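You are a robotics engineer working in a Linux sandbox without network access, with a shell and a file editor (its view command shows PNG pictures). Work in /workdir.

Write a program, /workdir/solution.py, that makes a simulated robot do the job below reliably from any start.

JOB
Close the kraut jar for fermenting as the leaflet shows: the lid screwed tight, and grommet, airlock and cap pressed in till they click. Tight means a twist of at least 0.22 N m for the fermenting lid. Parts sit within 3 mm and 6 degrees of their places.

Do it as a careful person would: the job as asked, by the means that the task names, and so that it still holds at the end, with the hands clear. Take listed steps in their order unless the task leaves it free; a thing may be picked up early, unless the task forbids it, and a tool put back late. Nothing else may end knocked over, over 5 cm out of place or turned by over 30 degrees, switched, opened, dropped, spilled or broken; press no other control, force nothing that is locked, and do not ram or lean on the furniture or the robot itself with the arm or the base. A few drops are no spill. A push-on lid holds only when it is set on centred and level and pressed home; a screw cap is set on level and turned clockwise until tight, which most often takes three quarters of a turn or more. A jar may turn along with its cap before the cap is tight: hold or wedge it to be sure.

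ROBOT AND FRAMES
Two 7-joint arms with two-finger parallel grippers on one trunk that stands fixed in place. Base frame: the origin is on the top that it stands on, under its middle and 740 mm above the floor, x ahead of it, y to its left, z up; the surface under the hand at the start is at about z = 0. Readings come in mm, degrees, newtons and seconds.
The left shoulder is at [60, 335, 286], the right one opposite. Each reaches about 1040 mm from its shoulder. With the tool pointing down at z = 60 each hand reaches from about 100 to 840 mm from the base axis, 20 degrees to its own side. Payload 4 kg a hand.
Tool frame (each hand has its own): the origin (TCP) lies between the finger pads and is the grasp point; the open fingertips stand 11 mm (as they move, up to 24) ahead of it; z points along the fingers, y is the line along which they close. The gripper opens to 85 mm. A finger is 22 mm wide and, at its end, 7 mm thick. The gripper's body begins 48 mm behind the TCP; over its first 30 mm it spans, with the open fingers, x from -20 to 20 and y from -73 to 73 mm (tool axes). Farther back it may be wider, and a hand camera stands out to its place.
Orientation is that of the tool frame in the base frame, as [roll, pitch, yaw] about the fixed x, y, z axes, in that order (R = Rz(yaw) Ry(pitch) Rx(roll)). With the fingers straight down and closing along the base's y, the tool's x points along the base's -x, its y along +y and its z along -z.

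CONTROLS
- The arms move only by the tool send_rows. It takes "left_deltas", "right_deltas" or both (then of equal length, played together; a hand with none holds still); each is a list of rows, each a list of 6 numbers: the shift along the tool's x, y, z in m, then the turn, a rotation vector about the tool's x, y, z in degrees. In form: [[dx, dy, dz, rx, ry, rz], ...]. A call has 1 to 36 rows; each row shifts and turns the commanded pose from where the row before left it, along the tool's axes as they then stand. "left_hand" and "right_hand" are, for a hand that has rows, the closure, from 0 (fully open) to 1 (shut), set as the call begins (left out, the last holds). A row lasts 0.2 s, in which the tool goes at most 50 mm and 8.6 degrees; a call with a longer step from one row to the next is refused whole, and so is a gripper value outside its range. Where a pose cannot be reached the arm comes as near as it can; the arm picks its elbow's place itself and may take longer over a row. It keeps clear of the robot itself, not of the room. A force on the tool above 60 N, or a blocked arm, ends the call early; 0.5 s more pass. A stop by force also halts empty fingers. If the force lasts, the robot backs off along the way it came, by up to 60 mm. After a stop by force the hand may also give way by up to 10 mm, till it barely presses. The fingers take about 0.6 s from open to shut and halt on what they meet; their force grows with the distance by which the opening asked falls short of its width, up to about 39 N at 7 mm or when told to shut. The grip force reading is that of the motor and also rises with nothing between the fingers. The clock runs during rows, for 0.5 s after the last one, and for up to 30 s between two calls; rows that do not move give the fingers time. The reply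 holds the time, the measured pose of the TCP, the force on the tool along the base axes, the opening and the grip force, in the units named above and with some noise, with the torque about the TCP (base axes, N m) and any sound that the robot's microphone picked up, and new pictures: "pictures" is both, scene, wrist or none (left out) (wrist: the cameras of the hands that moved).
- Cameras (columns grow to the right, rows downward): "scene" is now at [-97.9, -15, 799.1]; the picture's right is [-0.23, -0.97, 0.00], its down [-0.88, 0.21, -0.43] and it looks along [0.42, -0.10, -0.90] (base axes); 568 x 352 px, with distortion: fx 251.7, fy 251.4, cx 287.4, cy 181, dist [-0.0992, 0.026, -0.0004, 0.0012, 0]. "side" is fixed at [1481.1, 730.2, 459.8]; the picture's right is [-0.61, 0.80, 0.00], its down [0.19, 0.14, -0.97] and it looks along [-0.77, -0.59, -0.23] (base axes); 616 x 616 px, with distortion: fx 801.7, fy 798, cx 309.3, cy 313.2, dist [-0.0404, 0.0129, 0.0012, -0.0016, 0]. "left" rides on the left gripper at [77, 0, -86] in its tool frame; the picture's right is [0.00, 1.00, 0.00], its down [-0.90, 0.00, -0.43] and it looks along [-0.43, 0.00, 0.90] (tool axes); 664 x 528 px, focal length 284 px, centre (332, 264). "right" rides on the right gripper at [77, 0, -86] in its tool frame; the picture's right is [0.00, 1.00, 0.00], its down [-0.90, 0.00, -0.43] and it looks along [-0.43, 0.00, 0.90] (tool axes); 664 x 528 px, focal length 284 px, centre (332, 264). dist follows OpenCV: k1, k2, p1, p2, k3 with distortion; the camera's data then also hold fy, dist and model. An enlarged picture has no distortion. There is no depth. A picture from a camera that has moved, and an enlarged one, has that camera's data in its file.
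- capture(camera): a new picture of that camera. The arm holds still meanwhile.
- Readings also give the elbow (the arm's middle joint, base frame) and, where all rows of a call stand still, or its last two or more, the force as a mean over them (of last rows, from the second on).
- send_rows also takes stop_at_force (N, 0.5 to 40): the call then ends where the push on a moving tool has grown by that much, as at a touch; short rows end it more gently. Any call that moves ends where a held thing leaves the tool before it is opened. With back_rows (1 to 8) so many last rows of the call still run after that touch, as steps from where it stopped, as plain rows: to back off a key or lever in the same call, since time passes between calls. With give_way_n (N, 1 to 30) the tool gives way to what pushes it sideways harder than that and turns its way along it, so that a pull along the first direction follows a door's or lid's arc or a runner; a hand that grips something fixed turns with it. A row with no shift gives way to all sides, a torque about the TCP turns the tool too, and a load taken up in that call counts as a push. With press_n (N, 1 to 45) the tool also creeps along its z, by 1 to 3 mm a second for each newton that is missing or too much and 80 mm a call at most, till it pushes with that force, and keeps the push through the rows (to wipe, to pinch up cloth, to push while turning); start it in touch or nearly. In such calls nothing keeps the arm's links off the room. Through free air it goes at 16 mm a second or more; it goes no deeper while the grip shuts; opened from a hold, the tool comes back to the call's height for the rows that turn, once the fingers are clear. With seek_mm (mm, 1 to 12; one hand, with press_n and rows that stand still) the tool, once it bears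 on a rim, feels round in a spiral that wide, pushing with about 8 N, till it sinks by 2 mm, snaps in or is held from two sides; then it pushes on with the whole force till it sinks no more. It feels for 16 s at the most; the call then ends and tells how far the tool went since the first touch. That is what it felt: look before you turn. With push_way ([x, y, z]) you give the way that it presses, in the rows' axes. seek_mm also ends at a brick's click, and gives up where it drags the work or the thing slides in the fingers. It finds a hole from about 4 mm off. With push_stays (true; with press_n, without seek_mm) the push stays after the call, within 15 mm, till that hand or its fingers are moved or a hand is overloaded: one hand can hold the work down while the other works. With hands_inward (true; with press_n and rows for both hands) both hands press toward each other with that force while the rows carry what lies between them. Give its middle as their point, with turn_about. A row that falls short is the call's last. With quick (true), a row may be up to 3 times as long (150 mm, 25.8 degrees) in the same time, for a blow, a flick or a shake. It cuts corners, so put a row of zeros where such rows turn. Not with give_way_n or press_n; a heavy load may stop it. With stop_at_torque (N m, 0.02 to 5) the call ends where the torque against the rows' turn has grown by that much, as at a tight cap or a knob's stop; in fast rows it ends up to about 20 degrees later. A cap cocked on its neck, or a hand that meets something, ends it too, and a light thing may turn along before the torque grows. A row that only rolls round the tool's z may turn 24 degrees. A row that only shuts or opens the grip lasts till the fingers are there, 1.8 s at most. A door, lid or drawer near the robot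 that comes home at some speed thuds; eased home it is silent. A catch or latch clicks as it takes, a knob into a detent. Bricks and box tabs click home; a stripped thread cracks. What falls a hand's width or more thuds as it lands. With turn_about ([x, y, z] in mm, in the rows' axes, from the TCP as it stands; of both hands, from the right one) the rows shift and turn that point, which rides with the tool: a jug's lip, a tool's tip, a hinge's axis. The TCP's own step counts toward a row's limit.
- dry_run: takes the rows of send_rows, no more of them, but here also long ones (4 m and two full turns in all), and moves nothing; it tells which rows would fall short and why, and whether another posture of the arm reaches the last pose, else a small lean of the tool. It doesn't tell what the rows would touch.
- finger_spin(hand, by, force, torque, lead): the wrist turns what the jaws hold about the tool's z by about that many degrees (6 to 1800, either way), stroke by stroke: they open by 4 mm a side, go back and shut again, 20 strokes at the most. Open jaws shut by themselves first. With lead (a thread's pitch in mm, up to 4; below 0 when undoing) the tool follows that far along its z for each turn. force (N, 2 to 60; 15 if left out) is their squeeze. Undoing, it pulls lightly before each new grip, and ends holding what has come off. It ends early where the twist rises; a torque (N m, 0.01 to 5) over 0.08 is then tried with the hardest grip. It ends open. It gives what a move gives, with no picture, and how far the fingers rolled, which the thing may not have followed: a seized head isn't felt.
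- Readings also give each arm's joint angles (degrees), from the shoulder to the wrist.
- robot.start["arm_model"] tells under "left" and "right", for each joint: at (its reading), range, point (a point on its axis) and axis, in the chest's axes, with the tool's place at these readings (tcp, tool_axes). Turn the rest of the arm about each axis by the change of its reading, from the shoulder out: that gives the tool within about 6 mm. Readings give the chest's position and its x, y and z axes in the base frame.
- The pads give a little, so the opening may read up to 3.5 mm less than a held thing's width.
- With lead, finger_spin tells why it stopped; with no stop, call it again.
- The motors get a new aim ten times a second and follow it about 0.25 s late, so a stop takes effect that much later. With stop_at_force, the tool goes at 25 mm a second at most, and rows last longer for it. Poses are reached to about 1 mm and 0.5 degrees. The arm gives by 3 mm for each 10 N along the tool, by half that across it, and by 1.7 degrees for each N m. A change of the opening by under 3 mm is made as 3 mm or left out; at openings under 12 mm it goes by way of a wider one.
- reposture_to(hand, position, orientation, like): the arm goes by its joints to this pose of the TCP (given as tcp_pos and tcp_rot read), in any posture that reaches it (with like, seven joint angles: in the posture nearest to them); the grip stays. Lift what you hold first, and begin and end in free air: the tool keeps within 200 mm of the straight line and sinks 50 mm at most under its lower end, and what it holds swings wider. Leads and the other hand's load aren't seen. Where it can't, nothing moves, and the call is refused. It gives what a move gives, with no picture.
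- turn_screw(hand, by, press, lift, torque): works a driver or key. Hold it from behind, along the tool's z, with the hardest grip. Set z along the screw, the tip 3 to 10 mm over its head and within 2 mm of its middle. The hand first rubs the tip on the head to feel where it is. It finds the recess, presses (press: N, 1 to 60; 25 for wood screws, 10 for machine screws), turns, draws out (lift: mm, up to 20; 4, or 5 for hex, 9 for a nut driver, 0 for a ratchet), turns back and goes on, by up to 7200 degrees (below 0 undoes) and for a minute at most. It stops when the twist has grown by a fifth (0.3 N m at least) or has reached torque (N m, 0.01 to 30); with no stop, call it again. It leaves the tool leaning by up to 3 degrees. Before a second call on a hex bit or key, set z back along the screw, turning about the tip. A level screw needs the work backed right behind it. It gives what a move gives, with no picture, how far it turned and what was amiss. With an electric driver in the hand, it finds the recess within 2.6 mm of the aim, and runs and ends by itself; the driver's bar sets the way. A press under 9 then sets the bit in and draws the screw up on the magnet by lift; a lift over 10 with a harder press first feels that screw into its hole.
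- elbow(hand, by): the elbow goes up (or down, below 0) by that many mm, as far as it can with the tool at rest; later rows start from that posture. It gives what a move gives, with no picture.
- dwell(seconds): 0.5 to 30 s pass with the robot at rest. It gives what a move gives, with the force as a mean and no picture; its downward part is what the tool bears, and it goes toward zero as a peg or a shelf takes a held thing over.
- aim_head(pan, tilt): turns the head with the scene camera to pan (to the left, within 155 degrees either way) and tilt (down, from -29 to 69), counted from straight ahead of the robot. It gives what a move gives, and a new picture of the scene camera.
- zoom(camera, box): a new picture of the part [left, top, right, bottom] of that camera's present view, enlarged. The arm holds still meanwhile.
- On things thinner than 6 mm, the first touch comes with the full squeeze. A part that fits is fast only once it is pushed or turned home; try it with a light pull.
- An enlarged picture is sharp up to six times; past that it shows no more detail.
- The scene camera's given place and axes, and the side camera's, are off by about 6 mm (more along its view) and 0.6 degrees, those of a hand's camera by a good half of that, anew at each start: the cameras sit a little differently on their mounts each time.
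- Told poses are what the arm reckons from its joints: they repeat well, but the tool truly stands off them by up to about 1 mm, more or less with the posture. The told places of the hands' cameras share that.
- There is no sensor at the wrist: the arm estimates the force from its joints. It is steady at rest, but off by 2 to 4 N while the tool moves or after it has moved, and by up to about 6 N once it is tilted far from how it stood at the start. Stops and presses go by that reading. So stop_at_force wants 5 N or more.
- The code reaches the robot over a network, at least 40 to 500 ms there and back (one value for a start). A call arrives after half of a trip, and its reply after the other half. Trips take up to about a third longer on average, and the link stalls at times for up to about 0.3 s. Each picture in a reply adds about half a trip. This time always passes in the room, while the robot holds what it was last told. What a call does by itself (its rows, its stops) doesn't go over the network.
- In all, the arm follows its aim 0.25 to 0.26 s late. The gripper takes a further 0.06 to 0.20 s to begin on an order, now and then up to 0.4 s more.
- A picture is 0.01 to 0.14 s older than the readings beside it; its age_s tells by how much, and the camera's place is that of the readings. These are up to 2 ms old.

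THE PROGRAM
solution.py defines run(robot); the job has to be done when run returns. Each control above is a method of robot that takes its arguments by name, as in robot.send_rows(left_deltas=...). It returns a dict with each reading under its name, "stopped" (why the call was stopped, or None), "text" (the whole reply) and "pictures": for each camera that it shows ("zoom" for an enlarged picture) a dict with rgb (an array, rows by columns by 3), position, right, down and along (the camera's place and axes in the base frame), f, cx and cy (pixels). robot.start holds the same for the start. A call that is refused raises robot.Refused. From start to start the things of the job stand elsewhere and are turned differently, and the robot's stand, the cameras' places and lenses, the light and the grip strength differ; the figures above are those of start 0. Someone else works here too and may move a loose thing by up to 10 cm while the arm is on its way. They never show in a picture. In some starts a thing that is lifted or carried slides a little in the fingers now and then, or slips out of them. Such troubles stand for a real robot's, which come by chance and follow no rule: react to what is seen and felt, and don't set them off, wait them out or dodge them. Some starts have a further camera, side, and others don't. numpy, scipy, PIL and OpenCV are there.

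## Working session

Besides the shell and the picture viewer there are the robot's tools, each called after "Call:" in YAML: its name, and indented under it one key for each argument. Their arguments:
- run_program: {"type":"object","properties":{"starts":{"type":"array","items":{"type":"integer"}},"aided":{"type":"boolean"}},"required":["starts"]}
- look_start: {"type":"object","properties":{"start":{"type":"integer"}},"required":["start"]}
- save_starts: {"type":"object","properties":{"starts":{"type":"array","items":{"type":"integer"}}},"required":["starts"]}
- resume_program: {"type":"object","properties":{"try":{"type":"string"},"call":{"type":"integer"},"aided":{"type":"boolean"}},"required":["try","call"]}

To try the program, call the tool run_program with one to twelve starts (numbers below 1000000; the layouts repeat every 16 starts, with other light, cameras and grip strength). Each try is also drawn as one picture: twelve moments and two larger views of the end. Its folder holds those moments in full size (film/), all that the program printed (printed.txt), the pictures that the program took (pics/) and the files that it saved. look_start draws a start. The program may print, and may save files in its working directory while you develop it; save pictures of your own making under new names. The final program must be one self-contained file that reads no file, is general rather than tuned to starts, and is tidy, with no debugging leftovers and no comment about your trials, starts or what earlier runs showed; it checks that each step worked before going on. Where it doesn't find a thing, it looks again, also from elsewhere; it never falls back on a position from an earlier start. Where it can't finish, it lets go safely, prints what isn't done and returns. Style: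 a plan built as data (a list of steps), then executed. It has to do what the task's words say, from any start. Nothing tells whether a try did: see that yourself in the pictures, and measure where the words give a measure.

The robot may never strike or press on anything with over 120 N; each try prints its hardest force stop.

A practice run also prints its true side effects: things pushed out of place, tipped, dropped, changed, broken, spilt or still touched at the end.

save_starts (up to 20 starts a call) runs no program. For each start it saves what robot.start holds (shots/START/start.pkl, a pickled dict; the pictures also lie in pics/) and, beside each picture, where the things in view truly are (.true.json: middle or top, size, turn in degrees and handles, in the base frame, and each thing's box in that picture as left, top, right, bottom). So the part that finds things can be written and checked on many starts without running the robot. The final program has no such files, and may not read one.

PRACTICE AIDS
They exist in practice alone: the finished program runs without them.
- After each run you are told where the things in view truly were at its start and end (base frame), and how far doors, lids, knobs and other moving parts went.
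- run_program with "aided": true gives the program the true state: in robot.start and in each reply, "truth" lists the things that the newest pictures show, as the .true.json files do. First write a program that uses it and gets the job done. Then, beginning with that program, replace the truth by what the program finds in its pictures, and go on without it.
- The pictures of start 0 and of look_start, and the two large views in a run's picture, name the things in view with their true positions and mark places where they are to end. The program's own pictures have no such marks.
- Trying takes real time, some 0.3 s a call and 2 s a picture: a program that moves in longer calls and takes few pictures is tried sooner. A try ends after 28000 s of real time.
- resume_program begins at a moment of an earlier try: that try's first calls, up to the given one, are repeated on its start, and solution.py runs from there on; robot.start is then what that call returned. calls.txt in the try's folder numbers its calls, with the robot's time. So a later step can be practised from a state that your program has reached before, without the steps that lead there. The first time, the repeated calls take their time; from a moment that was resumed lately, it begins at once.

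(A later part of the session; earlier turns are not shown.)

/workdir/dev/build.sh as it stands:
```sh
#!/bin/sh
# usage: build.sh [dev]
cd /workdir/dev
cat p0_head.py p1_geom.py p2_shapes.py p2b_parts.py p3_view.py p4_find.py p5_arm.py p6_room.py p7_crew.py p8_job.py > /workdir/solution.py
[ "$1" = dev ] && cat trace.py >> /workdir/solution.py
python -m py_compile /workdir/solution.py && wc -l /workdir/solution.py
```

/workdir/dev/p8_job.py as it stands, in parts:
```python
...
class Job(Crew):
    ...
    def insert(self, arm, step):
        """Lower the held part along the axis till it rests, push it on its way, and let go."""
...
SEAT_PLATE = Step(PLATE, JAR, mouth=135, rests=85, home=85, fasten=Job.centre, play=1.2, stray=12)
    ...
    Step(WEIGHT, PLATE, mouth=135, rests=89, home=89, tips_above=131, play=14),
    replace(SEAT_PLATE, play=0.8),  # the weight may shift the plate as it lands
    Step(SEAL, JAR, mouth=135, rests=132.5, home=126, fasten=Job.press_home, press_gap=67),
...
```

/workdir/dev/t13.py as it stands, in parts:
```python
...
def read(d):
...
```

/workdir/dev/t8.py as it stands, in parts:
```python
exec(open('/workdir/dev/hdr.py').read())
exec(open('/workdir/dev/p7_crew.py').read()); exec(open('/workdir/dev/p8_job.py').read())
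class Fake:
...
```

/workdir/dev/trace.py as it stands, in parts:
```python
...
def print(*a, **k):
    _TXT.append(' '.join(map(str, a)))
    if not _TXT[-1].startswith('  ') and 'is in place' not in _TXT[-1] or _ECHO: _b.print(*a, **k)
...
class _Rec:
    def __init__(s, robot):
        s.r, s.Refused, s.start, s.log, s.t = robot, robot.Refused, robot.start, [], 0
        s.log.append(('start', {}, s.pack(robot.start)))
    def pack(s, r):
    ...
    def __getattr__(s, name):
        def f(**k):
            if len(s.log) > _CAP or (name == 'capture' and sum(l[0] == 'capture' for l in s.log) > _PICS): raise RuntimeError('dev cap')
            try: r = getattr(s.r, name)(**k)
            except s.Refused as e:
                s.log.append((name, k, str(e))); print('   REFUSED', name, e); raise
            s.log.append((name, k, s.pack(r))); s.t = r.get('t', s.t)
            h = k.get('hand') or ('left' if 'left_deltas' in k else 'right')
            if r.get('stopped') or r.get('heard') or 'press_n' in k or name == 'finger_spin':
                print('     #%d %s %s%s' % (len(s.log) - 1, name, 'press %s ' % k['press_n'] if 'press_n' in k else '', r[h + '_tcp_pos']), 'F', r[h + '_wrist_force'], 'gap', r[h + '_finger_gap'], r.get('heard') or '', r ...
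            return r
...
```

```bash
cd /workdir; for d in runs/069_*; do echo "== $d"; grep -E "inspect (plate|seal|lid|weight)" $d/trace.txt | sed -E 's/ +#([0-9]+) t[0-9]+ inspect /\1 /; s/\[[^]]*\] tilt [0-9.]+ from jar//' | tr -s ' ' | tr '\n' ';' ; echo; done; tail -12 runs/069_start176/printed.txt | cut -c1-600
```

```text
== runs/069_start166
69 plate 0.87 [ 1.3 -0.7];80 plate 0.90 [ 1. -0.5];105 weight 0.80 [-2.4 4.8];110 plate 0.88 [-1.7 4.5];121 plate 0.81 [ 0. -1.6];132 plate 0.85 [ 0.1 -0.7];155 seal 0.92 [ 0.8 -0.4];171 seal 0.94 [0.2 0.1];176 plate 0.82 [ 0. -0.7];223 lid 0.83 [ 0.2 -0.1];239 lid 0.82 [-0. -0.5];
== runs/069_start170
67 plate 0.64 [ 0.7 -0.5];92 weight 0.63 [ 0.3 -0.4];97 plate 0.63 [ 0.7 -0.3];108 plate 0.63 [ 1.3 -0.6];119 plate 0.63 [ 2.3 -1.3];130 plate 0.57 [ 1.3 -0.7];141 plate 0.63 [ 1.4 -0.6];164 seal 0.62 [1.7 0.2];179 seal 0.00 [1.7 0.2];214 seal 0.62 [ 1.3 -0.3];229 seal 0.60 [-0.4 0.1];245 seal 0.60 [ 0.1 -0.1];250 plate 0.65 [-0.4 0.2];261 plate 0.61 [ 1.9 -1. ];272 plate 0.67 [ 1.5 -0.3];297 lid 0.68 [-0.4 -0.4];313 lid 0.75 [ 0.5 -0.3];
== runs/069_start176
76 plate 0.74 [ 0.5 -1. ];102 weight 0.71 [-1.8 -1.5];107 plate 0.72 [-2.2 -0.6];118 plate 0.76 [1. 0.2];141 seal 0.81 [0.1 0.1];157 seal 0.67 [-0.3 0.3];162 plate 0.69 [0.7 0.1];187 lid 0.73 [-0.6 0.3];203 lid 0.66 [-0.3 0.4];
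== runs/069_start177
71 plate 0.85 [-0. -0.4];96 weight 0.92 [-0.2 -0.4];101 plate 0.85 [-0.1 -0.4];124 seal 0.90 [-0.4 0.7];140 seal 0.81 [0.1 0.6];145 plate 0.80 [ 0. -0.3];170 lid 0.89 [0.2 0.4];186 lid 0.90 [-0.4 0.4];
== runs/069_start178
74 plate 0.79 [ 0.5 -1.1];85 plate 0.78 [-0.5 0.8];112 weight 0.71 [-3. -5.9];117 plate 0.91 [-2.7 -4.9];129 plate 0.74 [0.3 1.1];142 plate 0.72 [0.3 1.3];165 seal 0.73 [ 0.6 -0.5];181 seal 0.83 [-0. -0.4];186 plate 0.69 [0.6 0.5];214 lid 0.87 [-0.2 0.1];230 lid 0.86 [-0.6 -0.3];
== runs/069_start179
95 plate 0.69 [ 0.3 -0.2];121 weight 0.88 [0.5 0.3];126 plate 0.84 [0. 0.5];170 seal 0.79 [-0.7 0.2];186 seal 0.80 [-0.6 0.1];191 plate 0.79 [0.3 0. ];215 lid 0.87 [ 0.1 -0.2];231 lid 0.78 [-0.2 -0.6];
== runs/069_start180
72 plate 0.92 [0.5 0.5];97 weight 0.92 [ 0.2 -0.3];102 plate 0.89 [0.5 0.2];125 seal 0.77 [0.4 0.1];141 seal 0.83 [ 0.3 -0.2];146 plate 0.79 [0.4 0.1];170 lid 0.82 [-0.3 0.1];186 lid 0.79 [-0.1 0.2];
== runs/069_start181
67 plate 0.86 [-0.5 -0.3];92 weight 0.94 [ 0.6 -1. ];97 plate 0.81 [ 0.2 -0.6];140 seal 0.86 [-0.2 -0. ];156 seal 0.85 [ 0. -0.8];161 plate 0.76 [ 0.2 -0.7];208 lid 0.85 [ 0.2 -0.4];224 lid 0.76 [ 0.1 -0.4];
== runs/069_start182
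69 plate 0.85 [-0. -0.4];94 weight 0.64 [3. 3.7];99 plate 0.72 [2.2 2.9];110 plate 0.75 [-0.5 -1.1];121 plate 0.87 [-0.8 -1.1];144 seal 0.77 [ 0.1 -0.1];160 seal 0.73 [-0.3 0.4];165 plate 0.62 [-0.9 -0.7];191 lid 0.81 [ 0.1 -0.1];207 lid 0.83 [-0.2 -0.6];
== runs/069_start183
71 plate 0.91 [0.1 0.3];96 weight 0.90 [0.5 1.4];101 plate 0.87 [0.3 0.5];124 seal 0.90 [0.3 0.1];140 seal 0.89 [-0. 0.];145 plate 0.74 [0.1 0.8];170 lid 0.88 [-0.1 0.2];186 lid 0.88 [-0.3 0.1];
== runs/069_start184
71 plate 0.83 [ 0.2 -0.9];96 weight 0.75 [-0.5 -1.4];101 plate 0.74 [ 0.4 -0.8];124 seal 0.71 [-0.1 -1.2];139 seal 0.79 [-0.1 -0.4];144 plate 0.86 [ 0.2 -0.7];169 lid 0.87 [-0.2 -0.1];185 lid 0.88 [-0.5 -0.6];
== runs/069_start185
72 plate 0.89 [ 0.9 -0.1];98 weight 0.74 [ 2.6 -0.3];103 plate 0.77 [ 2.8 -0.2];114 plate 0.83 [-0.1 -0.3];137 seal 0.75 [0. 0.7];153 seal 0.74 [-0.5 -0.3];158 plate 0.79 [ 0. -0.2];201 lid 0.88 [0.1 0.1];217 lid 0.88 [-0. 0.];
the jar is closed
calls 374 robot t 809.6 cpu 66 heard [(241, 'snap'), (295, 'snap'), (364, 'snap')]
```

```bash
cd /workdir; python - <<'E'
import sys
sys.path.insert(0,'dev')
s=open('dev/p8_job.py').read()
assert 'replace(SEAT_PLATE, play=0.8)' in s
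open('dev/p8_job.py','w').write(s.replace('replace(SEAT_PLATE, play=0.8)','replace(SEAT_PLATE, play=1.0)'))
t=open('dev/trace.py').read()
t=t.replace("""            h = k.get('hand') or""","""            if r.get('truth'):
                tr = {x['name'].split()[-1]: x['centre'] for x in r['truth']}
                now = [(n, tr[n]) for n in ('jar', 'plate', 'weight', 'bell') if n in tr and tr[n][2] > 60 and s.seen.get(n) != tr[n]]
                s.seen.update(now)
                if now: print('  #%d TRUTH' % (len(s.log) - 1), *['%s %d,%d,%d' % (n, *c) for n, c in now])
            h = k.get('hand') or""").replace("        s.log.append(('start', {}","        s.seen = {}\n        s.log.append(('start', {}")
open('dev/trace.py','w').write(t)
E
sh dev/build.sh dev
```

```text
2047 /workdir/solution.py
```

Call:
run_program:
  starts: [186,187,188,189,190,191,192,193,194,195,196,197]
  aided: true

```text
start 186: the program ran to its end; ended at 772 s after 371 calls; force stops 0; side effects: none; picture: runs/070_start186/film.png
truly, at the start (base frame, mm): stemmed press plate middle [719.0, 41.0, 20.0], turned 102.0 degrees; stoneware weight middle [455.0, 199.0, 13.0], turned -84.0 degrees; lip seal middle [383.0, -188.0, 6.0], turned 109.0 degrees; airlock bell middle [175.0, -31.0, 16.0], turned 90.0 degrees; fermenting lid middle [607.0, -126.0, 19.0], turned -14.0 degrees; rubber grommet middle [272.0, 116.0, 10.0], turned -62.0 degrees; airlock cup middle [362.0, 154.0, 19.0], turned -38.0 degrees; airlock cap middle [190.0, -145.0, 7.0], turned -159.0 degrees; square kraut jar middle [438.0, -10.0, 68.0], turned 180.0 degrees; airlock block middle [278.0, -60.0, 12.0], turned 180.0 degrees
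truly, at the end (base frame, mm): stemmed press plate middle [437.0, -10.0, 105.0], turned 74.0 degrees; stoneware weight middle [437.0, -10.0, 102.0], turned -115.0 degrees; lip seal middle [438.0, -10.0, 132.0], turned 81.0 degrees; airlock bell middle [438.0, -10.0, 201.0], turned 120.0 degrees; fermenting lid middle [438.0, -10.0, 141.0], turned -170.0 degrees; rubber grommet middle [438.0, -10.0, 160.0], turned -76.0 degrees; airlock cup middle [438.0, -10.0, 185.0], turned -169.0 degrees; airlock cap middle [333.0, 31.0, 7.0], turned 127.0 degrees; airlock block middle [278.0, -60.0, 12.0], turned 180.0 degrees
cap: the cap left the fingers
cap: there is no way to take the cap
cap: there is no way to take the cap
giving up: there is no way to take the cap
not done: cap
calls 372 robot t 771.8 cpu 73 heard [(232, 'snap'), (279, 'snap'), (324, 'thud')]

start 187: the program ran to its end; ended at 805 s after 373 calls; force stops 0; side effects: none; picture: runs/070_start187/film.png
truly, at the start (base frame, mm): stemmed press plate middle [695.0, -134.0, 20.0], turned 90.0 degrees; stoneware weight middle [689.0, 34.0, 13.0], turned 22.0 degrees; lip seal middle [481.0, -123.0, 6.0], turned 91.0 degrees; airlock bell middle [596.0, 96.0, 16.0], turned 51.0 degrees; fermenting lid middle [747.0, 169.0, 19.0], turned -163.0 degrees; rubber grommet middle [383.0, 204.0, 10.0], turned 141.0 degrees; airlock cup middle [180.0, -26.0, 19.0], turned 136.0 degrees; airlock cap middle [314.0, -146.0, 7.0], turned 98.0 degrees; fermenting jar leaflet middle [676.0, -335.0, 133.0], turned 179.0 degrees; square kraut jar middle [438.0, -10.0, 68.0], turned 180.0 degrees; airlock block middle [278.0, -60.0, 12.0], turned 180.0 degrees
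truly, at the end (base frame, mm): stemmed press plate middle [438.0, -8.0, 105.0], turned 106.0 degrees; stoneware weight middle [439.0, -8.0, 102.0], turned 5.0 degrees; lip seal middle [437.0, -10.0, 132.0], turned 77.0 degrees; airlock bell middle [440.0, -11.0, 201.0], turned 31.0 degrees; fermenting lid middle [438.0, -10.0, 141.0], turned -19.0 degrees; rubber grommet middle [438.0, -10.0, 160.0], turned 122.0 degrees; airlock cup middle [438.0, -10.0, 185.0], turned -162.0 degrees; airlock cap middle [438.0, -10.0, 217.0], turned 53.0 degrees; airlock block middle [278.0, -60.0, 12.0], turned 180.0 degrees
plate: the fingers shut to 0 mm and not on the plate
plate: it is no longer where it was
the jar is closed
calls 374 robot t 804.5 cpu 56 heard [(251, 'snap'), (296, 'snap'), (364, 'snap')]

start 188: the program ran to its end; ended at 909 s after 393 calls; force stops 0; side effects: none; picture: runs/070_start188/film.png
truly, at the start (base frame, mm): stemmed press plate middle [495.0, 187.0, 20.0], turned -19.0 degrees; stoneware weight middle [678.0, 12.0, 13.0], turned 11.0 degrees; lip seal middle [454.0, -146.0, 6.0], turned -91.0 degrees; airlock bell middle [246.0, 190.0, 16.0], turned -154.0 degrees; fermenting lid middle [705.0, -109.0, 19.0], turned -46.0 degrees; rubber grommet middle [548.0, 109.0, 10.0], turned 31.0 degrees; airlock cup middle [574.0, 41.0, 19.0], turned 120.0 degrees; airlock cap middle [331.0, 75.0, 7.0], turned -90.0 degrees; square kraut jar middle [438.0, -10.0, 68.0], turned 180.0 degrees; airlock block middle [278.0, -60.0, 12.0], turned 180.0 degrees; fermenting jar leaflet middle [740.0, -297.0, 133.0], turned -179.0 degrees
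truly, at the end (base frame, mm): stemmed press plate middle [439.0, -11.0, 105.0], turned -34.0 degrees; stoneware weight middle [439.0, -11.0, 102.0], turned 30.0 degrees; lip seal middle [439.0, -11.0, 132.0], turned -65.0 degrees; airlock bell middle [438.0, -10.0, 201.0], turned 177.0 degrees; fermenting lid middle [438.0, -10.0, 141.0], turned 127.0 degrees; rubber grommet middle [438.0, -10.0, 160.0], turned -14.0 degrees; airlock cup middle [438.0, -10.0, 185.0], turned -90.0 degrees; airlock cap middle [438.0, -10.0, 217.0], turned -106.0 degrees
cap: the fingers shut to 0 mm and not on the cap
cap: it is no longer where it was
cap: it stands on a rim
the jar is closed
calls 394 robot t 909.2 cpu 63 heard [(226, 'snap'), (277, 'snap'), (384, 'snap')]

start 189: the program ran to its end; ended at 783 s after 362 calls; force stops 0; side effects: none; picture: runs/070_start189/film.png
truly, at the start (base frame, mm): stemmed press plate middle [666.0, 54.0, 20.0], turned 161.0 degrees; stoneware weight middle [503.0, 92.0, 13.0], turned 45.0 degrees; lip seal middle [576.0, -128.0, 6.0], turned 11.0 degrees; airlock bell middle [216.0, -130.0, 16.0], turned -98.0 degrees; fermenting lid middle [737.0, -148.0, 19.0], turned -112.0 degrees; rubber grommet middle [404.0, -137.0, 10.0], turned -148.0 degrees; airlock cup middle [304.0, 40.0, 19.0], turned -174.0 degrees; airlock cap middle [244.0, 175.0, 7.0], turned 25.0 degrees; fermenting jar leaflet middle [661.0, -338.0, 133.0], turned 179.0 degrees; square kraut jar middle [438.0, -10.0, 68.0], turned 180.0 degrees; airlock block middle [278.0, -60.0, 12.0], turned 180.0 degrees
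truly, at the end (base frame, mm): stemmed press plate middle [437.0, -11.0, 105.0], turned 147.0 degrees; stoneware weight middle [438.0, -11.0, 102.0], turned 15.0 degrees; lip seal middle [438.0, -11.0, 132.0], turned -19.0 degrees; airlock bell middle [438.0, -11.0, 201.0], turned -47.0 degrees; fermenting lid middle [438.0, -11.0, 141.0], turned 92.0 degrees; rubber grommet middle [438.0, -11.0, 160.0], turned -103.0 degrees; airlock cup middle [438.0, -11.0, 185.0], turned 163.0 degrees; airlock cap middle [438.0, -11.0, 217.0], turned -5.0 degrees; airlock block middle [278.0, -60.0, 12.0], turned 180.0 degrees
cap: it stands on a rim
the jar is closed
calls 363 robot t 783.4 cpu 55 heard [(219, 'snap'), (272, 'snap'), (353, 'snap')]

start 190: the program ran to its end; ended at 894 s after 376 calls; force stops 0; side effects: none; picture: runs/070_start190/film.png
truly, at the start (base frame, mm): stemmed press plate middle [620.0, -36.0, 20.0], turned 2.0 degrees; stoneware weight middle [304.0, 61.0, 13.0], turned 65.0 degrees; lip seal middle [565.0, 182.0, 6.0], turned 5.0 degrees; airlock bell middle [198.0, -37.0, 16.0], turned 165.0 degrees; fermenting lid middle [787.0, -192.0, 19.0], turned 149.0 degrees; rubber grommet middle [367.0, -142.0, 10.0], turned -101.0 degrees; airlock cup middle [458.0, 74.0, 19.0], turned 142.0 degrees; airlock cap middle [91.0, -73.0, 7.0], turned 170.0 degrees; square kraut jar middle [388.0, -60.0, 68.0], turned 180.0 degrees; fermenting jar leaflet middle [550.0, -376.0, 133.0], turned -180.0 degrees; airlock block middle [228.0, -110.0, 12.0], turned 180.0 degrees
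truly, at the end (base frame, mm): stemmed press plate middle [387.0, -59.0, 105.0], turned 16.0 degrees; stoneware weight middle [387.0, -59.0, 102.0], turned 28.0 degrees; lip seal middle [388.0, -61.0, 132.0], turned -23.0 degrees; airlock bell middle [388.0, -61.0, 201.0], turned -165.0 degrees; fermenting lid middle [388.0, -60.0, 141.0], turned -11.0 degrees; rubber grommet middle [388.0, -60.0, 160.0], turned -75.0 degrees; airlock cup middle [388.0, -60.0, 185.0], turned 156.0 degrees; airlock cap middle [388.0, -60.0, 217.0], turned -116.0 degrees; fermenting jar leaflet middle [550.0, -376.0, 133.0], turned -180.0 degrees; square kraut jar middle [388.0, -60.0, 68.0], turned -179.0 degrees; airlock block middle [228.0, -110.0, 12.0], turned 180.0 degrees
cap: it stands on a rim
the jar is closed
calls 377 robot t 894.2 cpu 63 heard [(235, 'snap'), (290, 'snap'), (367, 'snap')]

start 191: the program ran to its end; ended at 772 s after 377 calls; force stops 0; side effects: none; picture: runs/070_start191/film.png
truly, at the start (base frame, mm): stemmed press plate middle [274.0, 81.0, 20.0], turned -86.0 degrees; stoneware weight middle [460.0, 66.0, 13.0], turned 168.0 degrees; lip seal middle [568.0, -48.0, 6.0], turned -157.0 degrees; airlock bell middle [344.0, 27.0, 16.0], turned -165.0 degrees; fermenting lid middle [639.0, 99.0, 19.0], turned -28.0 degrees; rubber grommet middle [279.0, -287.0, 10.0], turned 126.0 degrees; airlock cup middle [182.0, 11.0, 19.0], turned 163.0 degrees; airlock cap middle [349.0, -214.0, 7.0], turned -102.0 degrees; square kraut jar middle [388.0, -60.0, 68.0], turned 180.0 degrees; airlock block middle [228.0, -110.0, 12.0], turned 180.0 degrees; fermenting jar leaflet middle [704.0, -371.0, 133.0], turned -178.0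 degrees
truly, at the end (base frame, mm): stemmed press plate middle [388.0, -62.0, 105.0], turned -117.0 degrees; stoneware weight middle [388.0, -63.0, 102.0], turned 155.0 degrees; lip seal middle [388.0, -60.0, 132.0], turned -155.0 degrees; airlock bell middle [388.0, -59.0, 201.0], turned 167.0 degrees; fermenting lid middle [388.0, -60.0, 141.0], turned 114.0 degrees; rubber grommet middle [388.0, -60.0, 160.0], turned 150.0 degrees; airlock cup middle [388.0, -60.0, 185.0], turned 159.0 degrees; airlock cap middle [388.0, -60.0, 217.0], turned -25.0 degrees; square kraut jar middle [388.0, -60.0, 68.0], turned -178.0 degrees; airlock block middle [228.0, -110.0, 12.0], turned 180.0 degrees
cap: it stands on a rim
the jar is closed
calls 378 robot t 771.9 cpu 57 heard [(241, 'snap'), (291, 'snap'), (368, 'snap')]

start 192: the program ran to its end; ended at 737 s after 367 calls; force stops 0; side effects: none; picture: runs/070_start192/film.png
truly, at the start (base frame, mm): stemmed press plate middle [653.0, 164.0, 20.0], turned -170.0 degrees; stoneware weight middle [666.0, -51.0, 13.0], turned -132.0 degrees; lip seal middle [470.0, -209.0, 6.0], turned 5.0 degrees; airlock bell middle [284.0, -23.0, 16.0], turned -47.0 degrees; fermenting lid middle [547.0, -61.0, 19.0], turned 113.0 degrees; rubber grommet middle [29.0, -151.0, 10.0], turned -166.0 degrees; airlock cup middle [479.0, 106.0, 19.0], turned 65.0 degrees; airlock cap middle [180.0, 49.0, 7.0], turned -87.0 degrees; square kraut jar middle [388.0, -60.0, 68.0], turned 180.0 degrees; fermenting jar leaflet middle [576.0, -380.0, 133.0], turned 177.0 degrees; airlock block middle [228.0, -110.0, 12.0], turned 180.0 degrees
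truly, at the end (base frame, mm): stemmed press plate middle [387.0, -61.0, 105.0], turned -169.0 degrees; stoneware weight middle [386.0, -61.0, 102.0], turned -119.0 degrees; lip seal middle [388.0, -60.0, 132.0], turned 79.0 degrees; airlock bell middle [387.0, -61.0, 201.0], turned -18.0 degrees; fermenting lid middle [388.0, -60.0, 141.0], turned -59.0 degrees; rubber grommet middle [388.0, -60.0, 160.0], turned -104.0 degrees; airlock cup middle [388.0, -60.0, 185.0], turned -175.0 degrees; airlock cap middle [388.0, -60.0, 217.0], turned -120.0 degrees; square kraut jar middle [388.0, -60.0, 68.0], turned -179.0 degrees; fermenting jar leaflet middle [576.0, -380.0, 133.0], turned 177.0 degrees; airlock block middle [228.0, -110.0, 12.0], turned 180.0 degrees
cap: it stands on a rim
the jar is closed
calls 368 robot t 737.4 cpu 57 heard [(225, 'snap'), (278, 'snap'), (358, 'snap')]

start 193: the program ran to its end; ended at 798 s after 340 calls; force stops 0; side effects: none; picture: runs/070_start193/film.png
truly, at the start (base frame, mm): stemmed press plate middle [340.0, 56.0, 20.0], turned -13.0 degrees; stoneware weight middle [661.0, -137.0, 13.0], turned -99.0 degrees; lip seal middle [500.0, -100.0, 6.0], turned -97.0 degrees; airlock bell middle [422.0, -159.0, 16.0], turned -86.0 degrees; fermenting lid middle [543.0, 99.0, 19.0], turned -13.0 degrees; rubber grommet middle [190.0, -6.0, 10.0], turned -88.0 degrees; airlock cup middle [256.0, -43.0, 19.0], turned -64.0 degrees; airlock cap middle [110.0, 119.0, 7.0], turned -154.0 degrees; square kraut jar middle [388.0, -60.0, 68.0], turned 180.0 degrees; fermenting jar leaflet middle [646.0, -382.0, 133.0], turned -179.0 degrees; airlock block middle [228.0, -110.0, 12.0], turned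 180.0 degrees
truly, at the end (base frame, mm): stemmed press plate middle [388.0, -59.0, 105.0], turned -57.0 degrees; stoneware weight middle [389.0, -59.0, 102.0], turned -87.0 degrees; lip seal middle [388.0, -60.0, 132.0], turned -96.0 degrees; airlock bell middle [388.0, -61.0, 201.0], turned -58.0 degrees; fermenting lid middle [388.0, -60.0, 141.0], turned 147.0 degrees; rubber grommet middle [388.0, -60.0, 160.0], turned -72.0 degrees; airlock cup middle [388.0, -60.0, 185.0], turned 135.0 degrees; airlock cap middle [388.0, -60.0, 217.0], turned 161.0 degrees; square kraut jar middle [388.0, -60.0, 68.0], turned -179.0 degrees; airlock block middle [228.0, -110.0, 12.0], turned 180.0 degrees
the jar is closed
calls 341 robot t 797.9 cpu 53 heard [(218, 'snap'), (263, 'snap'), (331, 'snap')]

start 194: the program ran to its end; ended at 839 s after 381 calls; force stops 0; side effects: none; picture: runs/070_start194/film.png
truly, at the start (base frame, mm): stemmed press plate middle [156.0, -2.0, 20.0], turned -41.0 degrees; stoneware weight middle [255.0, -212.0, 13.0], turned -164.0 degrees; lip seal middle [392.0, 104.0, 6.0], turned 79.0 degrees; airlock bell middle [363.0, -13.0, 16.0], turned 103.0 degrees; fermenting lid middle [167.0, 173.0, 19.0], turned -111.0 degrees; rubber grommet middle [614.0, -91.0, 10.0], turned 88.0 degrees; airlock cup middle [662.0, -370.0, 19.0], turned 147.0 degrees; airlock cap middle [516.0, -11.0, 7.0], turned -49.0 degrees; fermenting jar leaflet middle [447.0, 310.0, 133.0], turned -44.0 degrees; square kraut jar middle [404.0, -107.0, 68.0], turned -45.0 degrees; airlock block middle [553.0, -185.0, 12.0], turned -45.0 degrees
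truly, at the end (base frame, mm): stemmed press plate middle [404.0, -108.0, 105.0], turned -86.0 degrees; stoneware weight middle [404.0, -108.0, 102.0], turned -150.0 degrees; lip seal middle [404.0, -108.0, 132.0], turned 79.0 degrees; airlock bell middle [404.0, -107.0, 201.0], turned 75.0 degrees; fermenting lid middle [404.0, -108.0, 141.0], turned 19.0 degrees; rubber grommet middle [404.0, -108.0, 160.0], turned 87.0 degrees; airlock cup middle [404.0, -108.0, 185.0], turned 156.0 degrees; airlock cap middle [404.0, -108.0, 217.0], turned -48.0 degrees; fermenting jar leaflet middle [447.0, 310.0, 133.0], turned -44.0 degrees; square kraut jar middle [404.0, -108.0, 68.0], turned -45.0 degrees
the jar is closed
calls 382 robot t 839.2 cpu 51 heard [(257, 'snap'), (308, 'snap'), (372, 'snap')]

start 195: the program ran to its end; ended at 699 s after 356 calls; force stops 0; side effects: none; picture: runs/070_start195/film.png
truly, at the start (base frame, mm): stemmed press plate middle [224.0, 75.0, 20.0], turned -64.0 degrees; stoneware weight middle [133.0, -157.0, 13.0], turned -95.0 degrees; lip seal middle [411.0, 117.0, 6.0], turned -28.0 degrees; airlock bell middle [239.0, -255.0, 16.0], turned -85.0 degrees; fermenting lid middle [192.0, 248.0, 19.0], turned -20.0 degrees; rubber grommet middle [239.0, -115.0, 10.0], turned -17.0 degrees; airlock cup middle [492.0, -292.0, 19.0], turned 146.0 degrees; airlock cap middle [687.0, -162.0, 7.0], turned -137.0 degrees; fermenting jar leaflet middle [432.0, 339.0, 133.0], turned -46.0 degrees; square kraut jar middle [334.0, -37.0, 68.0], turned -45.0 degrees; airlock block middle [482.0, -115.0, 12.0], turned -45.0 degrees
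truly, at the end (base frame, mm): stemmed press plate middle [334.0, -38.0, 105.0], turned -93.0 degrees; stoneware weight middle [334.0, -38.0, 102.0], turned -81.0 degrees; lip seal middle [334.0, -37.0, 132.0], turned -87.0 degrees; airlock bell middle [334.0, -36.0, 201.0], turned -90.0 degrees; fermenting lid middle [334.0, -37.0, 141.0], turned 120.0 degrees; rubber grommet middle [334.0, -37.0, 160.0], turned 15.0 degrees; airlock cup middle [334.0, -37.0, 185.0], turned -63.0 degrees; airlock cap middle [334.0, -37.0, 217.0], turned -135.0 degrees; fermenting jar leaflet middle [432.0, 339.0, 133.0], turned -46.0 degrees; square kraut jar middle [334.0, -37.0, 68.0], turned -44.0 degrees
cap: it stands on a rim
the jar is closed
calls 357 robot t 698.6 cpu 55 heard [(218, 'snap'), (270, 'snap'), (347, 'snap')]

start 196: the program ran to its end; ended at 888 s after 437 calls; force stops 0; side effects: none; picture: runs/070_start196/film.png
truly, at the start (base frame, mm): stemmed press plate middle [537.0, 110.0, 20.0], turned -8.0 degrees; stoneware weight middle [622.0, 31.0, 13.0], turned 27.0 degrees; lip seal middle [630.0, -179.0, 6.0], turned -48.0 degrees; airlock bell middle [426.0, 138.0, 16.0], turned 64.0 degrees; fermenting lid middle [802.0, -106.0, 19.0], turned 118.0 degrees; rubber grommet middle [320.0, -18.0, 10.0], turned 119.0 degrees; airlock cup middle [384.0, -180.0, 19.0], turned -20.0 degrees; airlock cap middle [151.0, -4.0, 7.0], turned 41.0 degrees; square kraut jar middle [438.0, -60.0, 68.0], turned 180.0 degrees; fermenting jar leaflet middle [660.0, -374.0, 133.0], turned -179.0 degrees; airlock block middle [278.0, -110.0, 12.0], turned 180.0 degrees
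truly, at the end (base frame, mm): stemmed press plate middle [438.0, -62.0, 105.0], turned -23.0 degrees; stoneware weight middle [438.0, -62.0, 102.0], turned 11.0 degrees; lip seal middle [438.0, -60.0, 132.0], turned -16.0 degrees; airlock bell middle [439.0, -61.0, 201.0], turned 53.0 degrees; fermenting lid middle [438.0, -60.0, 141.0], turned -54.0 degrees; rubber grommet middle [438.0, -60.0, 160.0], turned 118.0 degrees; airlock cup middle [438.0, -60.0, 185.0], turned 159.0 degrees; airlock cap middle [438.0, -60.0, 217.0], turned -4.0 degrees; airlock block middle [278.0, -110.0, 12.0], turned 180.0 degrees; square kraut jar middle [438.0, -60.0, 68.0], turned -179.0 degrees
seal: the seal left the fingers
seal: the seal left the fingers
seal: it stands on a rim
seal: it stands on a rim
the jar is closed
calls 438 robot t 887.5 cpu 62 heard [(309, 'snap'), (359, 'snap'), (428, 'snap')]

start 197: the program ran to its end; ended at 824 s after 383 calls; force stops 0; side effects: none; picture: runs/070_start197/film.png
truly, at the start (base frame, mm): stemmed press plate middle [316.0, 97.0, 20.0], turned -103.0 degrees; stoneware weight middle [493.0, 101.0, 13.0], turned 75.0 degrees; lip seal middle [599.0, 67.0, 6.0], turned -40.0 degrees; airlock bell middle [412.0, 110.0, 16.0], turned 94.0 degrees; fermenting lid middle [450.0, -139.0, 19.0], turned 45.0 degrees; rubber grommet middle [180.0, -247.0, 10.0], turned -168.0 degrees; airlock cup middle [194.0, -179.0, 19.0], turned 163.0 degrees; airlock cap middle [151.0, -39.0, 7.0], turned -82.0 degrees; square kraut jar middle [438.0, -10.0, 68.0], turned 180.0 degrees; fermenting jar leaflet middle [641.0, -329.0, 133.0], turned 180.0 degrees; airlock block middle [263.0, -88.0, 12.0], turned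 162.0 degrees
truly, at the end (base frame, mm): stemmed press plate middle [439.0, -9.0, 105.0], turned -136.0 degrees; stoneware weight middle [439.0, -9.0, 102.0], turned 72.0 degrees; lip seal middle [438.0, -10.0, 132.0], turned -55.0 degrees; airlock bell middle [439.0, -10.0, 201.0], turned 82.0 degrees; fermenting lid middle [438.0, -10.0, 141.0], turned -126.0 degrees; rubber grommet middle [438.0, -10.0, 160.0], turned -140.0 degrees; airlock cup middle [438.0, -10.0, 185.0], turned -88.0 degrees; airlock cap middle [438.0, -10.0, 217.0], turned -52.0 degrees; airlock block middle [263.0, -88.0, 12.0], turned 162.0 degrees
cap: it stands on a rim
the jar is closed
calls 384 robot t 823.5 cpu 60 heard [(234, 'snap'), (295, 'snap'), (374, 'snap')]
```

```bash
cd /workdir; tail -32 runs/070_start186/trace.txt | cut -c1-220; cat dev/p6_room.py
```

```text
  #288 t591 inspect cup 0.88 [437.6 -11.2 150.4] tilt 0.4 from jar [ 0.1 -0.2]
the cup is in place
  #288 t591 plan bell left cost 3 lean 0 open 40 [ 72.  23.   0. 114.  -0.  42.   3.]
  #292 t599 measure left bell 0.75 [175.3 -31.8   0. ] tilt 0.0 change [ 0.7 -0.   0. ]
  #295 t605 grip bell 21.3 37.2 [174.8 -31.4  44.6] [ 0.7 -0.1 44.6]
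  #296 TRUTH bell 176,-32,101
  #297 TRUTH bell 175,-33,162
  #298 TRUTH bell 306,-53,219
  #299 TRUTH bell 437,-11,282
  #300 t611 in hand bell 0.94 slid [-1.2  0.8  1.4] tipped [-0.  0.  0.] gap 21.3
  #301 TRUTH bell 396,32,262
  #302 t612 measure left cup 0.90 [437.9 -11.  150.9] tilt 0.3 change [0.3 0.2 0.4]
  #303 TRUTH bell 438,-11,259
  #304 TRUTH bell 438,-10,245
  #305 t615 in hand bell 0.94 slid [ 0.3  0.3 -0.6] tipped [ 0.  0. -0.] gap 21.3 seat [-0. -0.  0.]
  #306 TRUTH bell 438,-10,243
  #307 TRUTH bell 438,-10,218
  #308 TRUTH bell 438,-10,201
  #314 t629 inspect bell 0.82 [438.2 -11.3 185.2] tilt 0.2 from jar [ 0.7 -0.4]
the bell is in place
  #314 t629 plan cap left cost 3 lean 0 open 64 [75. 37.  0. 93. -0. 50. 15.]
  #318 t637 measure left cap 0.85 [ 190.3 -146.3    0. ] tilt 0.0 change [ 0.6 -1.1  0. ]
  #321 t644 grip cap 45.8 36.3 [ 190.3 -146.    24.4] [ 0.2  0.  24.4]
     #324 reposture_to [268.9, -35.6, 278.3] F [-2.4, -0.5, 0.0] gap 0.0 thud  stopped (left hand): the held thing left the tool; the commanded pose is now the measured 
cap: the cap left the fingers
  #339 t685 make sure cap [331.6  28.2   6.5] [332.3  29.7  13. ] tilt 180.0
cap: there is no way to take the cap
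  #354 t722 make sure cap [332.5  29.1   6.5] [332.5  29.8  13. ] tilt 180.0
cap: there is no way to take the cap
  #369 t759 make sure cap [332.4  29.2   6.5] [332.3  29.8  13. ] tilt 180.0
giving up: there is no way to take the cap
not done: cap


# ----------------------------------------------------------------------------- room to move

class Solid:
    """A box, or with one number for its plan a cylinder, between two heights of a frame."""

    def __init__(self, frame, plan, low, high):
        self.frame = frame @ Pose(UP * (low + high) / 2)
        self.half = np.r_[plan, (high - low) / 2]
        self.extent = np.abs(self.frame.R) @ self.half[[0, -2, -1]]

    @classmethod
    def rod(cls, a, b, radius):
        return cls(Pose(a, turn_onto(UP, b - a)), radius, -0.7 * radius, np.linalg.norm(b - a) + 0.7 * radius)

    def distance(self, points):
        local = np.abs(self.frame.local(points))
        if len(self.half) == 2:
            local = np.c_[np.hypot(local[:, 0], local[:, 1]), local[:, 2]]
        over = local - self.half
        return np.linalg.norm(np.maximum(over, 0), axis=1) + np.minimum(over.max(1), 0)


def clearance(solids, points, radii=0.0, enough=40.0):
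    """The least distance between solids and balls, counted up to what is enough."""
    low, high = points.min(0) - np.max(radii) - enough, points.max(0) + np.max(radii) + enough
    near = [s for s in solids if (s.frame.p + s.extent > low).all() and (s.frame.p - s.extent < high).all()]
    return min([enough] + [(solid.distance(points) - radii).min() for solid in near])


def solids_of(thing, pose):
    shape = thing.shape
    if thing is JAR:
        rails = [Solid(pose, plan, 0, 29) for plan in ((65, 40), (40, 65))]
        return rails + [Solid(pose, (48, 48), 0, 108), Solid(pose, 42, 0, 135)]
    if thing is LEAFLET:
        sheet = pose @ Pose(R=turn_onto(UP, vec(0, shape.depth, shape.height)))
        behind = pose @ Pose((0, 300, 0))
        return [Solid(sheet @ Pose((0, 50, 0)), (shape.radius + 12, 62), 0, np.hypot(shape.depth, shape.height) + 12),
                Solid(behind, (shape.radius + 60, 105), 0, 1500)]
    if isinstance(shape, Prism):
        return [Solid(pose, shape.offsets[:2], 0, shape.height)]
    return [Solid(pose, r, z, z_next + 1) for (r, z), (r_next, z_next) in zip(shape.profile, shape.profile[1:])
            if r == r_next > 0 and z_next > z]


HEAD_POLE = [Solid(Pose(), 53, 0, 60), Solid(Pose((-30, 0, 0)), (100, 29), 0, 105),
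             Solid.rod(vec(0, 0, 100), vec(-90, 0, 780), 30), Solid(Pose((-110, 0, 0)), 100, 700, 900)]
CAMERA_BOXES = np.array([[(40, -15, -120), (99, 15, -83)], [(-45, -46, -165), (81, 46, -135)],
                         [(-56, -25, -122), (40, 25, -81)]])


def hand_cloud(gap, part=None, held=None):
    """Points (x, y, z, radius) that stand for a gripper and what it holds, in the tool frame."""
    pieces = []
    for low, high in np.concatenate([finger_boxes(gap), CAMERA_BOXES]):
        slim = low[2] > -35 and high[2] > 0
        counts = np.ceil((high - low) / (9 if slim else 21)).astype(int) + 1
        grid = np.stack(np.meshgrid(*map(np.linspace, low, high, counts)), -1).reshape(-1, 3)
        pieces.append(np.c_[grid, np.full(len(grid), 0 if slim else 4)])
    if part is not None:
        rims = held.carry(np.vstack([ring(r, z, 16)[0] for r, z in part.shape.profile]))
        pieces.append(np.c_[rims, np.zeros(len(rims))])
    return np.vstack(pieces)


@dataclass
class Reach:
    """A checked way for an arm to a tool pose: straight in from the hover pose."""

    arm: Arm
    tool: Pose
    hover: Pose
    posture: np.ndarray
    cost: float
    opening: float = 85.0

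    def sight(self, target, solids):
        """By how much the camera's line of sight to a target clears the solids, from the hover pose."""
        return clearance(solids, np.linspace(self.hover.carry((77, 0, -86)), target, 30))


class Room:
    """Where everything is, and the ways for the arms through it."""

    def __init__(self, arms):
        self.arms, self.where, self.stack = arms, {}, [JAR]
        self.marks = [arm.chain.shoulder[:2] for arm in arms]
        # Walls may stand close outside the shoulders, and shelves hang above the elbows.
        self.bounds = [Solid(Pose((0, y + out * np.sign(y), 0)), (length, 200), low, 1500)
                       for _, y in self.marks for out, length, low in ((305, 420, 0), (125, 2000, 800))]

    @staticmethod
    def aloft(arm, distance, inward):
        """The posture with the elbow up and the hand high, this far from the shoulder and turned toward the middle."""
        shoulder = arm.chain.shoulder
        yaw = -inward * np.sign(shoulder[1])
        return arm.chain.solve(Pose(shoulder * [1, 1, 0] + heading(yaw) * distance + UP * 400, hand_axes(yaw)))

    def parking(self, arm):
        return self.aloft(arm, 245, 10)

    def note(self, thing, pose):
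        self.where[thing] = pose
        corners = pose.carry(thing.shape.faces[0]) if thing is LEAFLET else [pose.p]
        self.marks += [corner[:2] for corner in corners]

    def beyond_known(self, points):
        """How far points lie outside the part of the table that things were seen on, where walls may stand."""
        hull = cv2.convexHull(np.array(self.marks + [(0, 0)], np.float32))[:, 0].astype(float)
        normals = (np.roll(hull, -1, 0) - hull)[:, ::-1] * [1, -1]
        normals /= np.linalg.norm(normals, axis=1, keepdims=True)
        return (points[:, :2] @ normals.T - (normals * hull).sum(1)).max(1)

    def solids(self, arm, skip=()):
        """All that the arm has to keep off while the other arm is parked."""
        solids = HEAD_POLE + self.bounds
        solids += [solid for thing, pose in self.where.items() if thing not in skip for solid in solids_of(thing, pose)]
        for other in self.arms:
            solids.append(Solid(Pose(other.chain.shoulder * [1, 1, 0]), 52, 0, other.chain.shoulder[2]))
            if other is not arm:
                (points,), _, (tool,) = other.chain.place([self.parking(other)])
                joints = [*points[1::2], tool.p - 100 * tool.z]
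                solids += [Solid.rod(a, b, 70) for a, b in zip(joints, joints[1:])]
                solids += [Solid(tool @ Pose((22, 0, 0)), (82, 50), -170, -75), Solid(tool, (40, 80), -110, 30)]
        return solids

    def leeway(self, arm, postures, cloud, solids, tools=None):
        """Over some postures: the least distance to a solid, the least height, the most beyond the known table."""
        joints, _, reckoned = arm.chain.place(postures)
        tools = tools or reckoned
        shoulder, elbow, wrist = joints[:, 1], joints[:, 3], joints[:, 5]
        flange = np.array([tool.p - 145 * tool.z for tool in tools])
        spans = (shoulder, elbow, 0.45), (elbow, wrist, 0), (wrist, flange, 0)
        links = np.vstack([a + share * (b - a) for a, b, start in spans for share in np.linspace(start, 1, 6)])
        hand = np.vstack([tool.carry(cloud[:, :3]) for tool in tools])
        bodies = (links, np.repeat([58, 54, 46], 6 * len(tools))), (hand, np.tile(cloud[:, 3], len(tools)))
        return (min(clearance(solids, points, radii) for points, radii in bodies),
                min((points[:, 2] - radii).min() for points, radii in bodies),
                max((self.beyond_known(points) + radii).max() for points, radii in bodies))

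    def reach(self, arm, tool, hover, cloud, solids, least=3.0):
        """The way from a hover pose to a tool pose with its cost, or None where it is out of reach or blocked."""
        tools = [hover.nudged(hover.step_to(tool) * share) for share in (0, 0.4, 0.7, 1)]
        hand, radii = np.vstack([pose.carry(cloud[:, :3]) for pose in tools]), np.tile(cloud[:, 3], len(tools))
        hand_clear, best = clearance(solids, hand, radii), None
        if hand_clear < least or (hand[:, 2] - radii).min() < -0.5:
            return None
        for swivel in (0, 20, -20, 40, -40):
            if best is not None and best.cost < 0.25 * abs(swivel) + 10 + max(0, 30 - hand_clear):
                break
            postures = [arm.chain.solve(hover, swivel)]
            for pose in tools[1:]:
                postures.append(None if postures[-1] is None else arm.chain.solve(pose, swivel, postures[-1]))
            if postures[-1] is None or np.abs(np.diff(postures, axis=0)).max() > 30:
                continue
            clear, height, beyond = self.leeway(arm, postures, cloud[::9], solids, tools)
            margin, bent = min(map(arm.chain.margin, postures)), min(abs(q[3]) for q in postures)
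            if clear >= least and height > -0.5 and beyond < 260 and bent > 14:
                cost = (max(0, 30 - min(clear, hand_clear)) + 0.6 * max(0, 25 - margin) + 0.5 * max(0, 45 - bent)
                        + 0.25 * abs(swivel) + 0.15 * max(0, beyond - 60) + 0.02 * abs(postures[0][6]))
                if best is None or cost < best.cost:
                    best = Reach(arm, tool, hover, postures[0], cost)
        return best

    def stopovers(self, arm, ends):
        """Postures that a route may pass: its ends raised and drawn in, and high ones with the fingers down."""
        chain, found = arm.chain, []
        for posture, tool in zip(ends, chain.place(ends)[2]):
            inward = unit((chain.shoulder - tool.p) * [1, 1, 0])
            for rise, back in ((60, 0), (150, 0), (260, 0), (60, 80), (150, 150), (100, -100)):
                found.append(chain.solve(tool.shifted(UP * rise + inward * back), chain.swivel(posture), posture))
            for distance, turned in product((320, 500), (-bearing(-inward) * np.sign(chain.shoulder[1]), 25)):
                found.append(np.r_[self.aloft(arm, distance, turned)[:6], posture[6]])
        return [posture for posture in found if posture is not None]

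    def route(self, arm, start, goal, cloud, skip=(), barred=(), margin=30.0):
        """Postures that lead to the goal by straight lines in the joints, clear of everything; None if there are none."""
        solids = self.solids(arm, skip)
        ends = [start, goal, self.parking(arm)]
        nodes = ends + self.stopovers(arm, ends)
        at_ends = np.array([self.leeway(arm, [end], cloud, solids) for end in ends])

        def free(a, b):
            if any(np.abs(nodes[a] - one).max() < 3 and np.abs(nodes[b] - other).max() < 3 for one, other in barred):
                return False
            touched = at_ends[[end for end in range(3) if end in (a, b)]]
            count = int((np.abs(nodes[b] - nodes[a]) / (4, 4, 4, 4, 6, 6, 12)).max()) + 2
            clear, height, beyond = self.leeway(arm, np.linspace(nodes[a], nodes[b], count), cloud, solids)
            return (clear >= min([margin, *touched[:, 0] - 3]) and height >= min([margin + 20, *touched[:, 1] - 3])
                    and beyond <= max(130, *at_ends[:, 2]) + 55 - margin)

        queue, done = [(0.0, [0])], set()
        while queue:
            _, way = heapq.heappop(queue)
            if way[-1] in done or (len(way) > 1 and not free(*way[-2:])):
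                continue
            if way[-1] == 1:
                return [nodes[index] for index in way[1:]]
            done.add(way[-1])
            for onward in set(range(len(nodes))) - done:
                longer = way + [onward]
                hops = np.abs(np.diff([nodes[index] for index in longer + [1]], axis=0))
                heapq.heappush(queue, (hops.max(1).sum() + 0.2 * hops.sum() + 25 * len(longer), longer))
        return None


# ----------------------------------------------------------------------------- ways to take and to put a part

YAWS = range(0, 360, 15)
HOVER = 85.0


def grasps(part, pose, lean, roll, shift, opening):
    """Tool poses that take a part where it rests. The wrist leans and shifts along the fingers' width;
    round a lying part it rolls."""
    grip = part.grip
    point = pose.carry(UP * grip.level)
    depth = grip.bite if stands(pose) else point[2] - (3.5 if lies(pose) else 1.5)
    full = max(grip.bite, 7) if lies(pose) else grip.bite
    for yaw in bearing(pose.z) + vec(0, 180) if lies(pose) else YAWS:
        R = turn(pose.z * roll) @ hand_axes(yaw, lean)
        sine, cosine, below = abs(R[2, 0]) + 1e-6, -R[2, 2], depth - (opening / 2 + 7) * abs(R[2, 1])
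        aside = -np.sign(R[2, 0]) * np.clip(11 - (below - full * cosine) / sine, 0, 11 * sine)
        bite = min(full, (below - (11 - abs(aside)) * sine) / cosine)
        for beside in {grip.beside, -grip.beside} if bite > 0.5 and abs(aside + shift) < 9.5 else ():
            yield Pose(point - R @ vec(aside + shift, beside, tip_reach(grip.width) - bite), R)


def ways_to_take(room, part, pose, leans, slack=18.0):
    """All checked reaches for a part at a pose, the best first; slack is the play between it and the open fingers."""
    opening, found = part.grip.width + slack, []
    cloud, skip = hand_cloud(opening), [part] + (room.stack if pose.p[2] > 60 else [])
    rolls = (0, 22, -22) if slack < 10 and lies(pose) else (0,)
    shifts = (0, 6, -6) if slack < 10 and part.shape.radius < 22 else (0,)
    for arm in room.arms:
        solids = room.solids(arm, skip)
        for lean, roll, shift in product(leans, rolls, shifts):
            for tool in grasps(part, pose, lean, roll, shift, opening):
                reach = room.reach(arm, tool, tool.shifted(-HOVER * tool.z), cloud, solids)
                if reach is not None:
                    reach.cost += max(0, 25 - reach.sight(pose.carry(part.shape.middle), solids))
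                    reach.cost += 0.015 * np.abs(reach.posture - arm.posture).sum()
                    reach.cost += (0.9 if stands(pose) else 0.15) * abs(lean) + 0.5 * abs(roll) + 1.5 * abs(shift)
                    reach.opening = opening
                    found.append(reach)
    return sorted(found, key=lambda reach: reach.cost)


def can_be_righted(room, part, pose):
    return any(reach.tool.z @ pose.z < 0 and reach.cost < 45 for reach in ways_to_take(room, part, pose, (45, -45)))


def way_to_put(room, arm, start, part, held, goal, rise):
    """The best reach with a clear route that brings a held part down to a goal, which may turn about the upright.
    A part that is laid on its side has to lie so that it can be stood up next."""
    from_above = (goal @ held.inverse()).z[2] < -0.85
    solids = room.solids(arm, [part] + (room.stack if from_above and goal.p[2] > 60 else []))
    cloud, found = hand_cloud(part.grip.width + 10), []
    for yaw in YAWS:
        placed = goal.nudged(np.r_[0, 0, 0, UP * yaw], part.shape.middle)
        tool = placed @ held.inverse()
        reach = room.reach(arm, tool, tool.shifted(UP * rise), cloud, solids)
        if reach is not None and (part is CUP or not lies(goal) or can_be_righted(room, part, placed)):
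            reach.cost += 0.02 * np.abs(reach.posture - start).sum()
            found.append(reach)
    laden = hand_cloud(part.grip.width, part, held)
    return next((reach for reach in sorted(found, key=lambda reach: reach.cost)[:5]
                 if room.route(arm, start, reach.posture, laden, [part])
                 and room.route(arm, reach.posture, room.parking(arm), cloud, [part])), None)


def free_places(room, arm, part):
    """Open places on the table that are easy to reach, the best first."""
    places = np.mgrid[150:700:25, -300:301:25, 15:16].reshape(3, -1).T.astype(float)
    solids = room.solids(arm, [part])
    space = np.min([solid.distance(places) for solid in solids], 0) - part.shape.radius
    costs = (np.maximum(0, 90 - space) + np.maximum(0, 180 - np.linalg.norm(places - room.where[JAR].p, axis=1))
             + sum(0.3 * np.maximum(0, np.abs(np.linalg.norm((places - a.chain.shoulder)[:, :2], axis=1) - 450) - 80)
                   * (1 if a is arm else 0.3) for a in room.arms))
    usable = (space > 25) & (room.beyond_known(places) < -10)
    return places[usable][np.argsort(costs[usable])] * [1, 1, 0]
```

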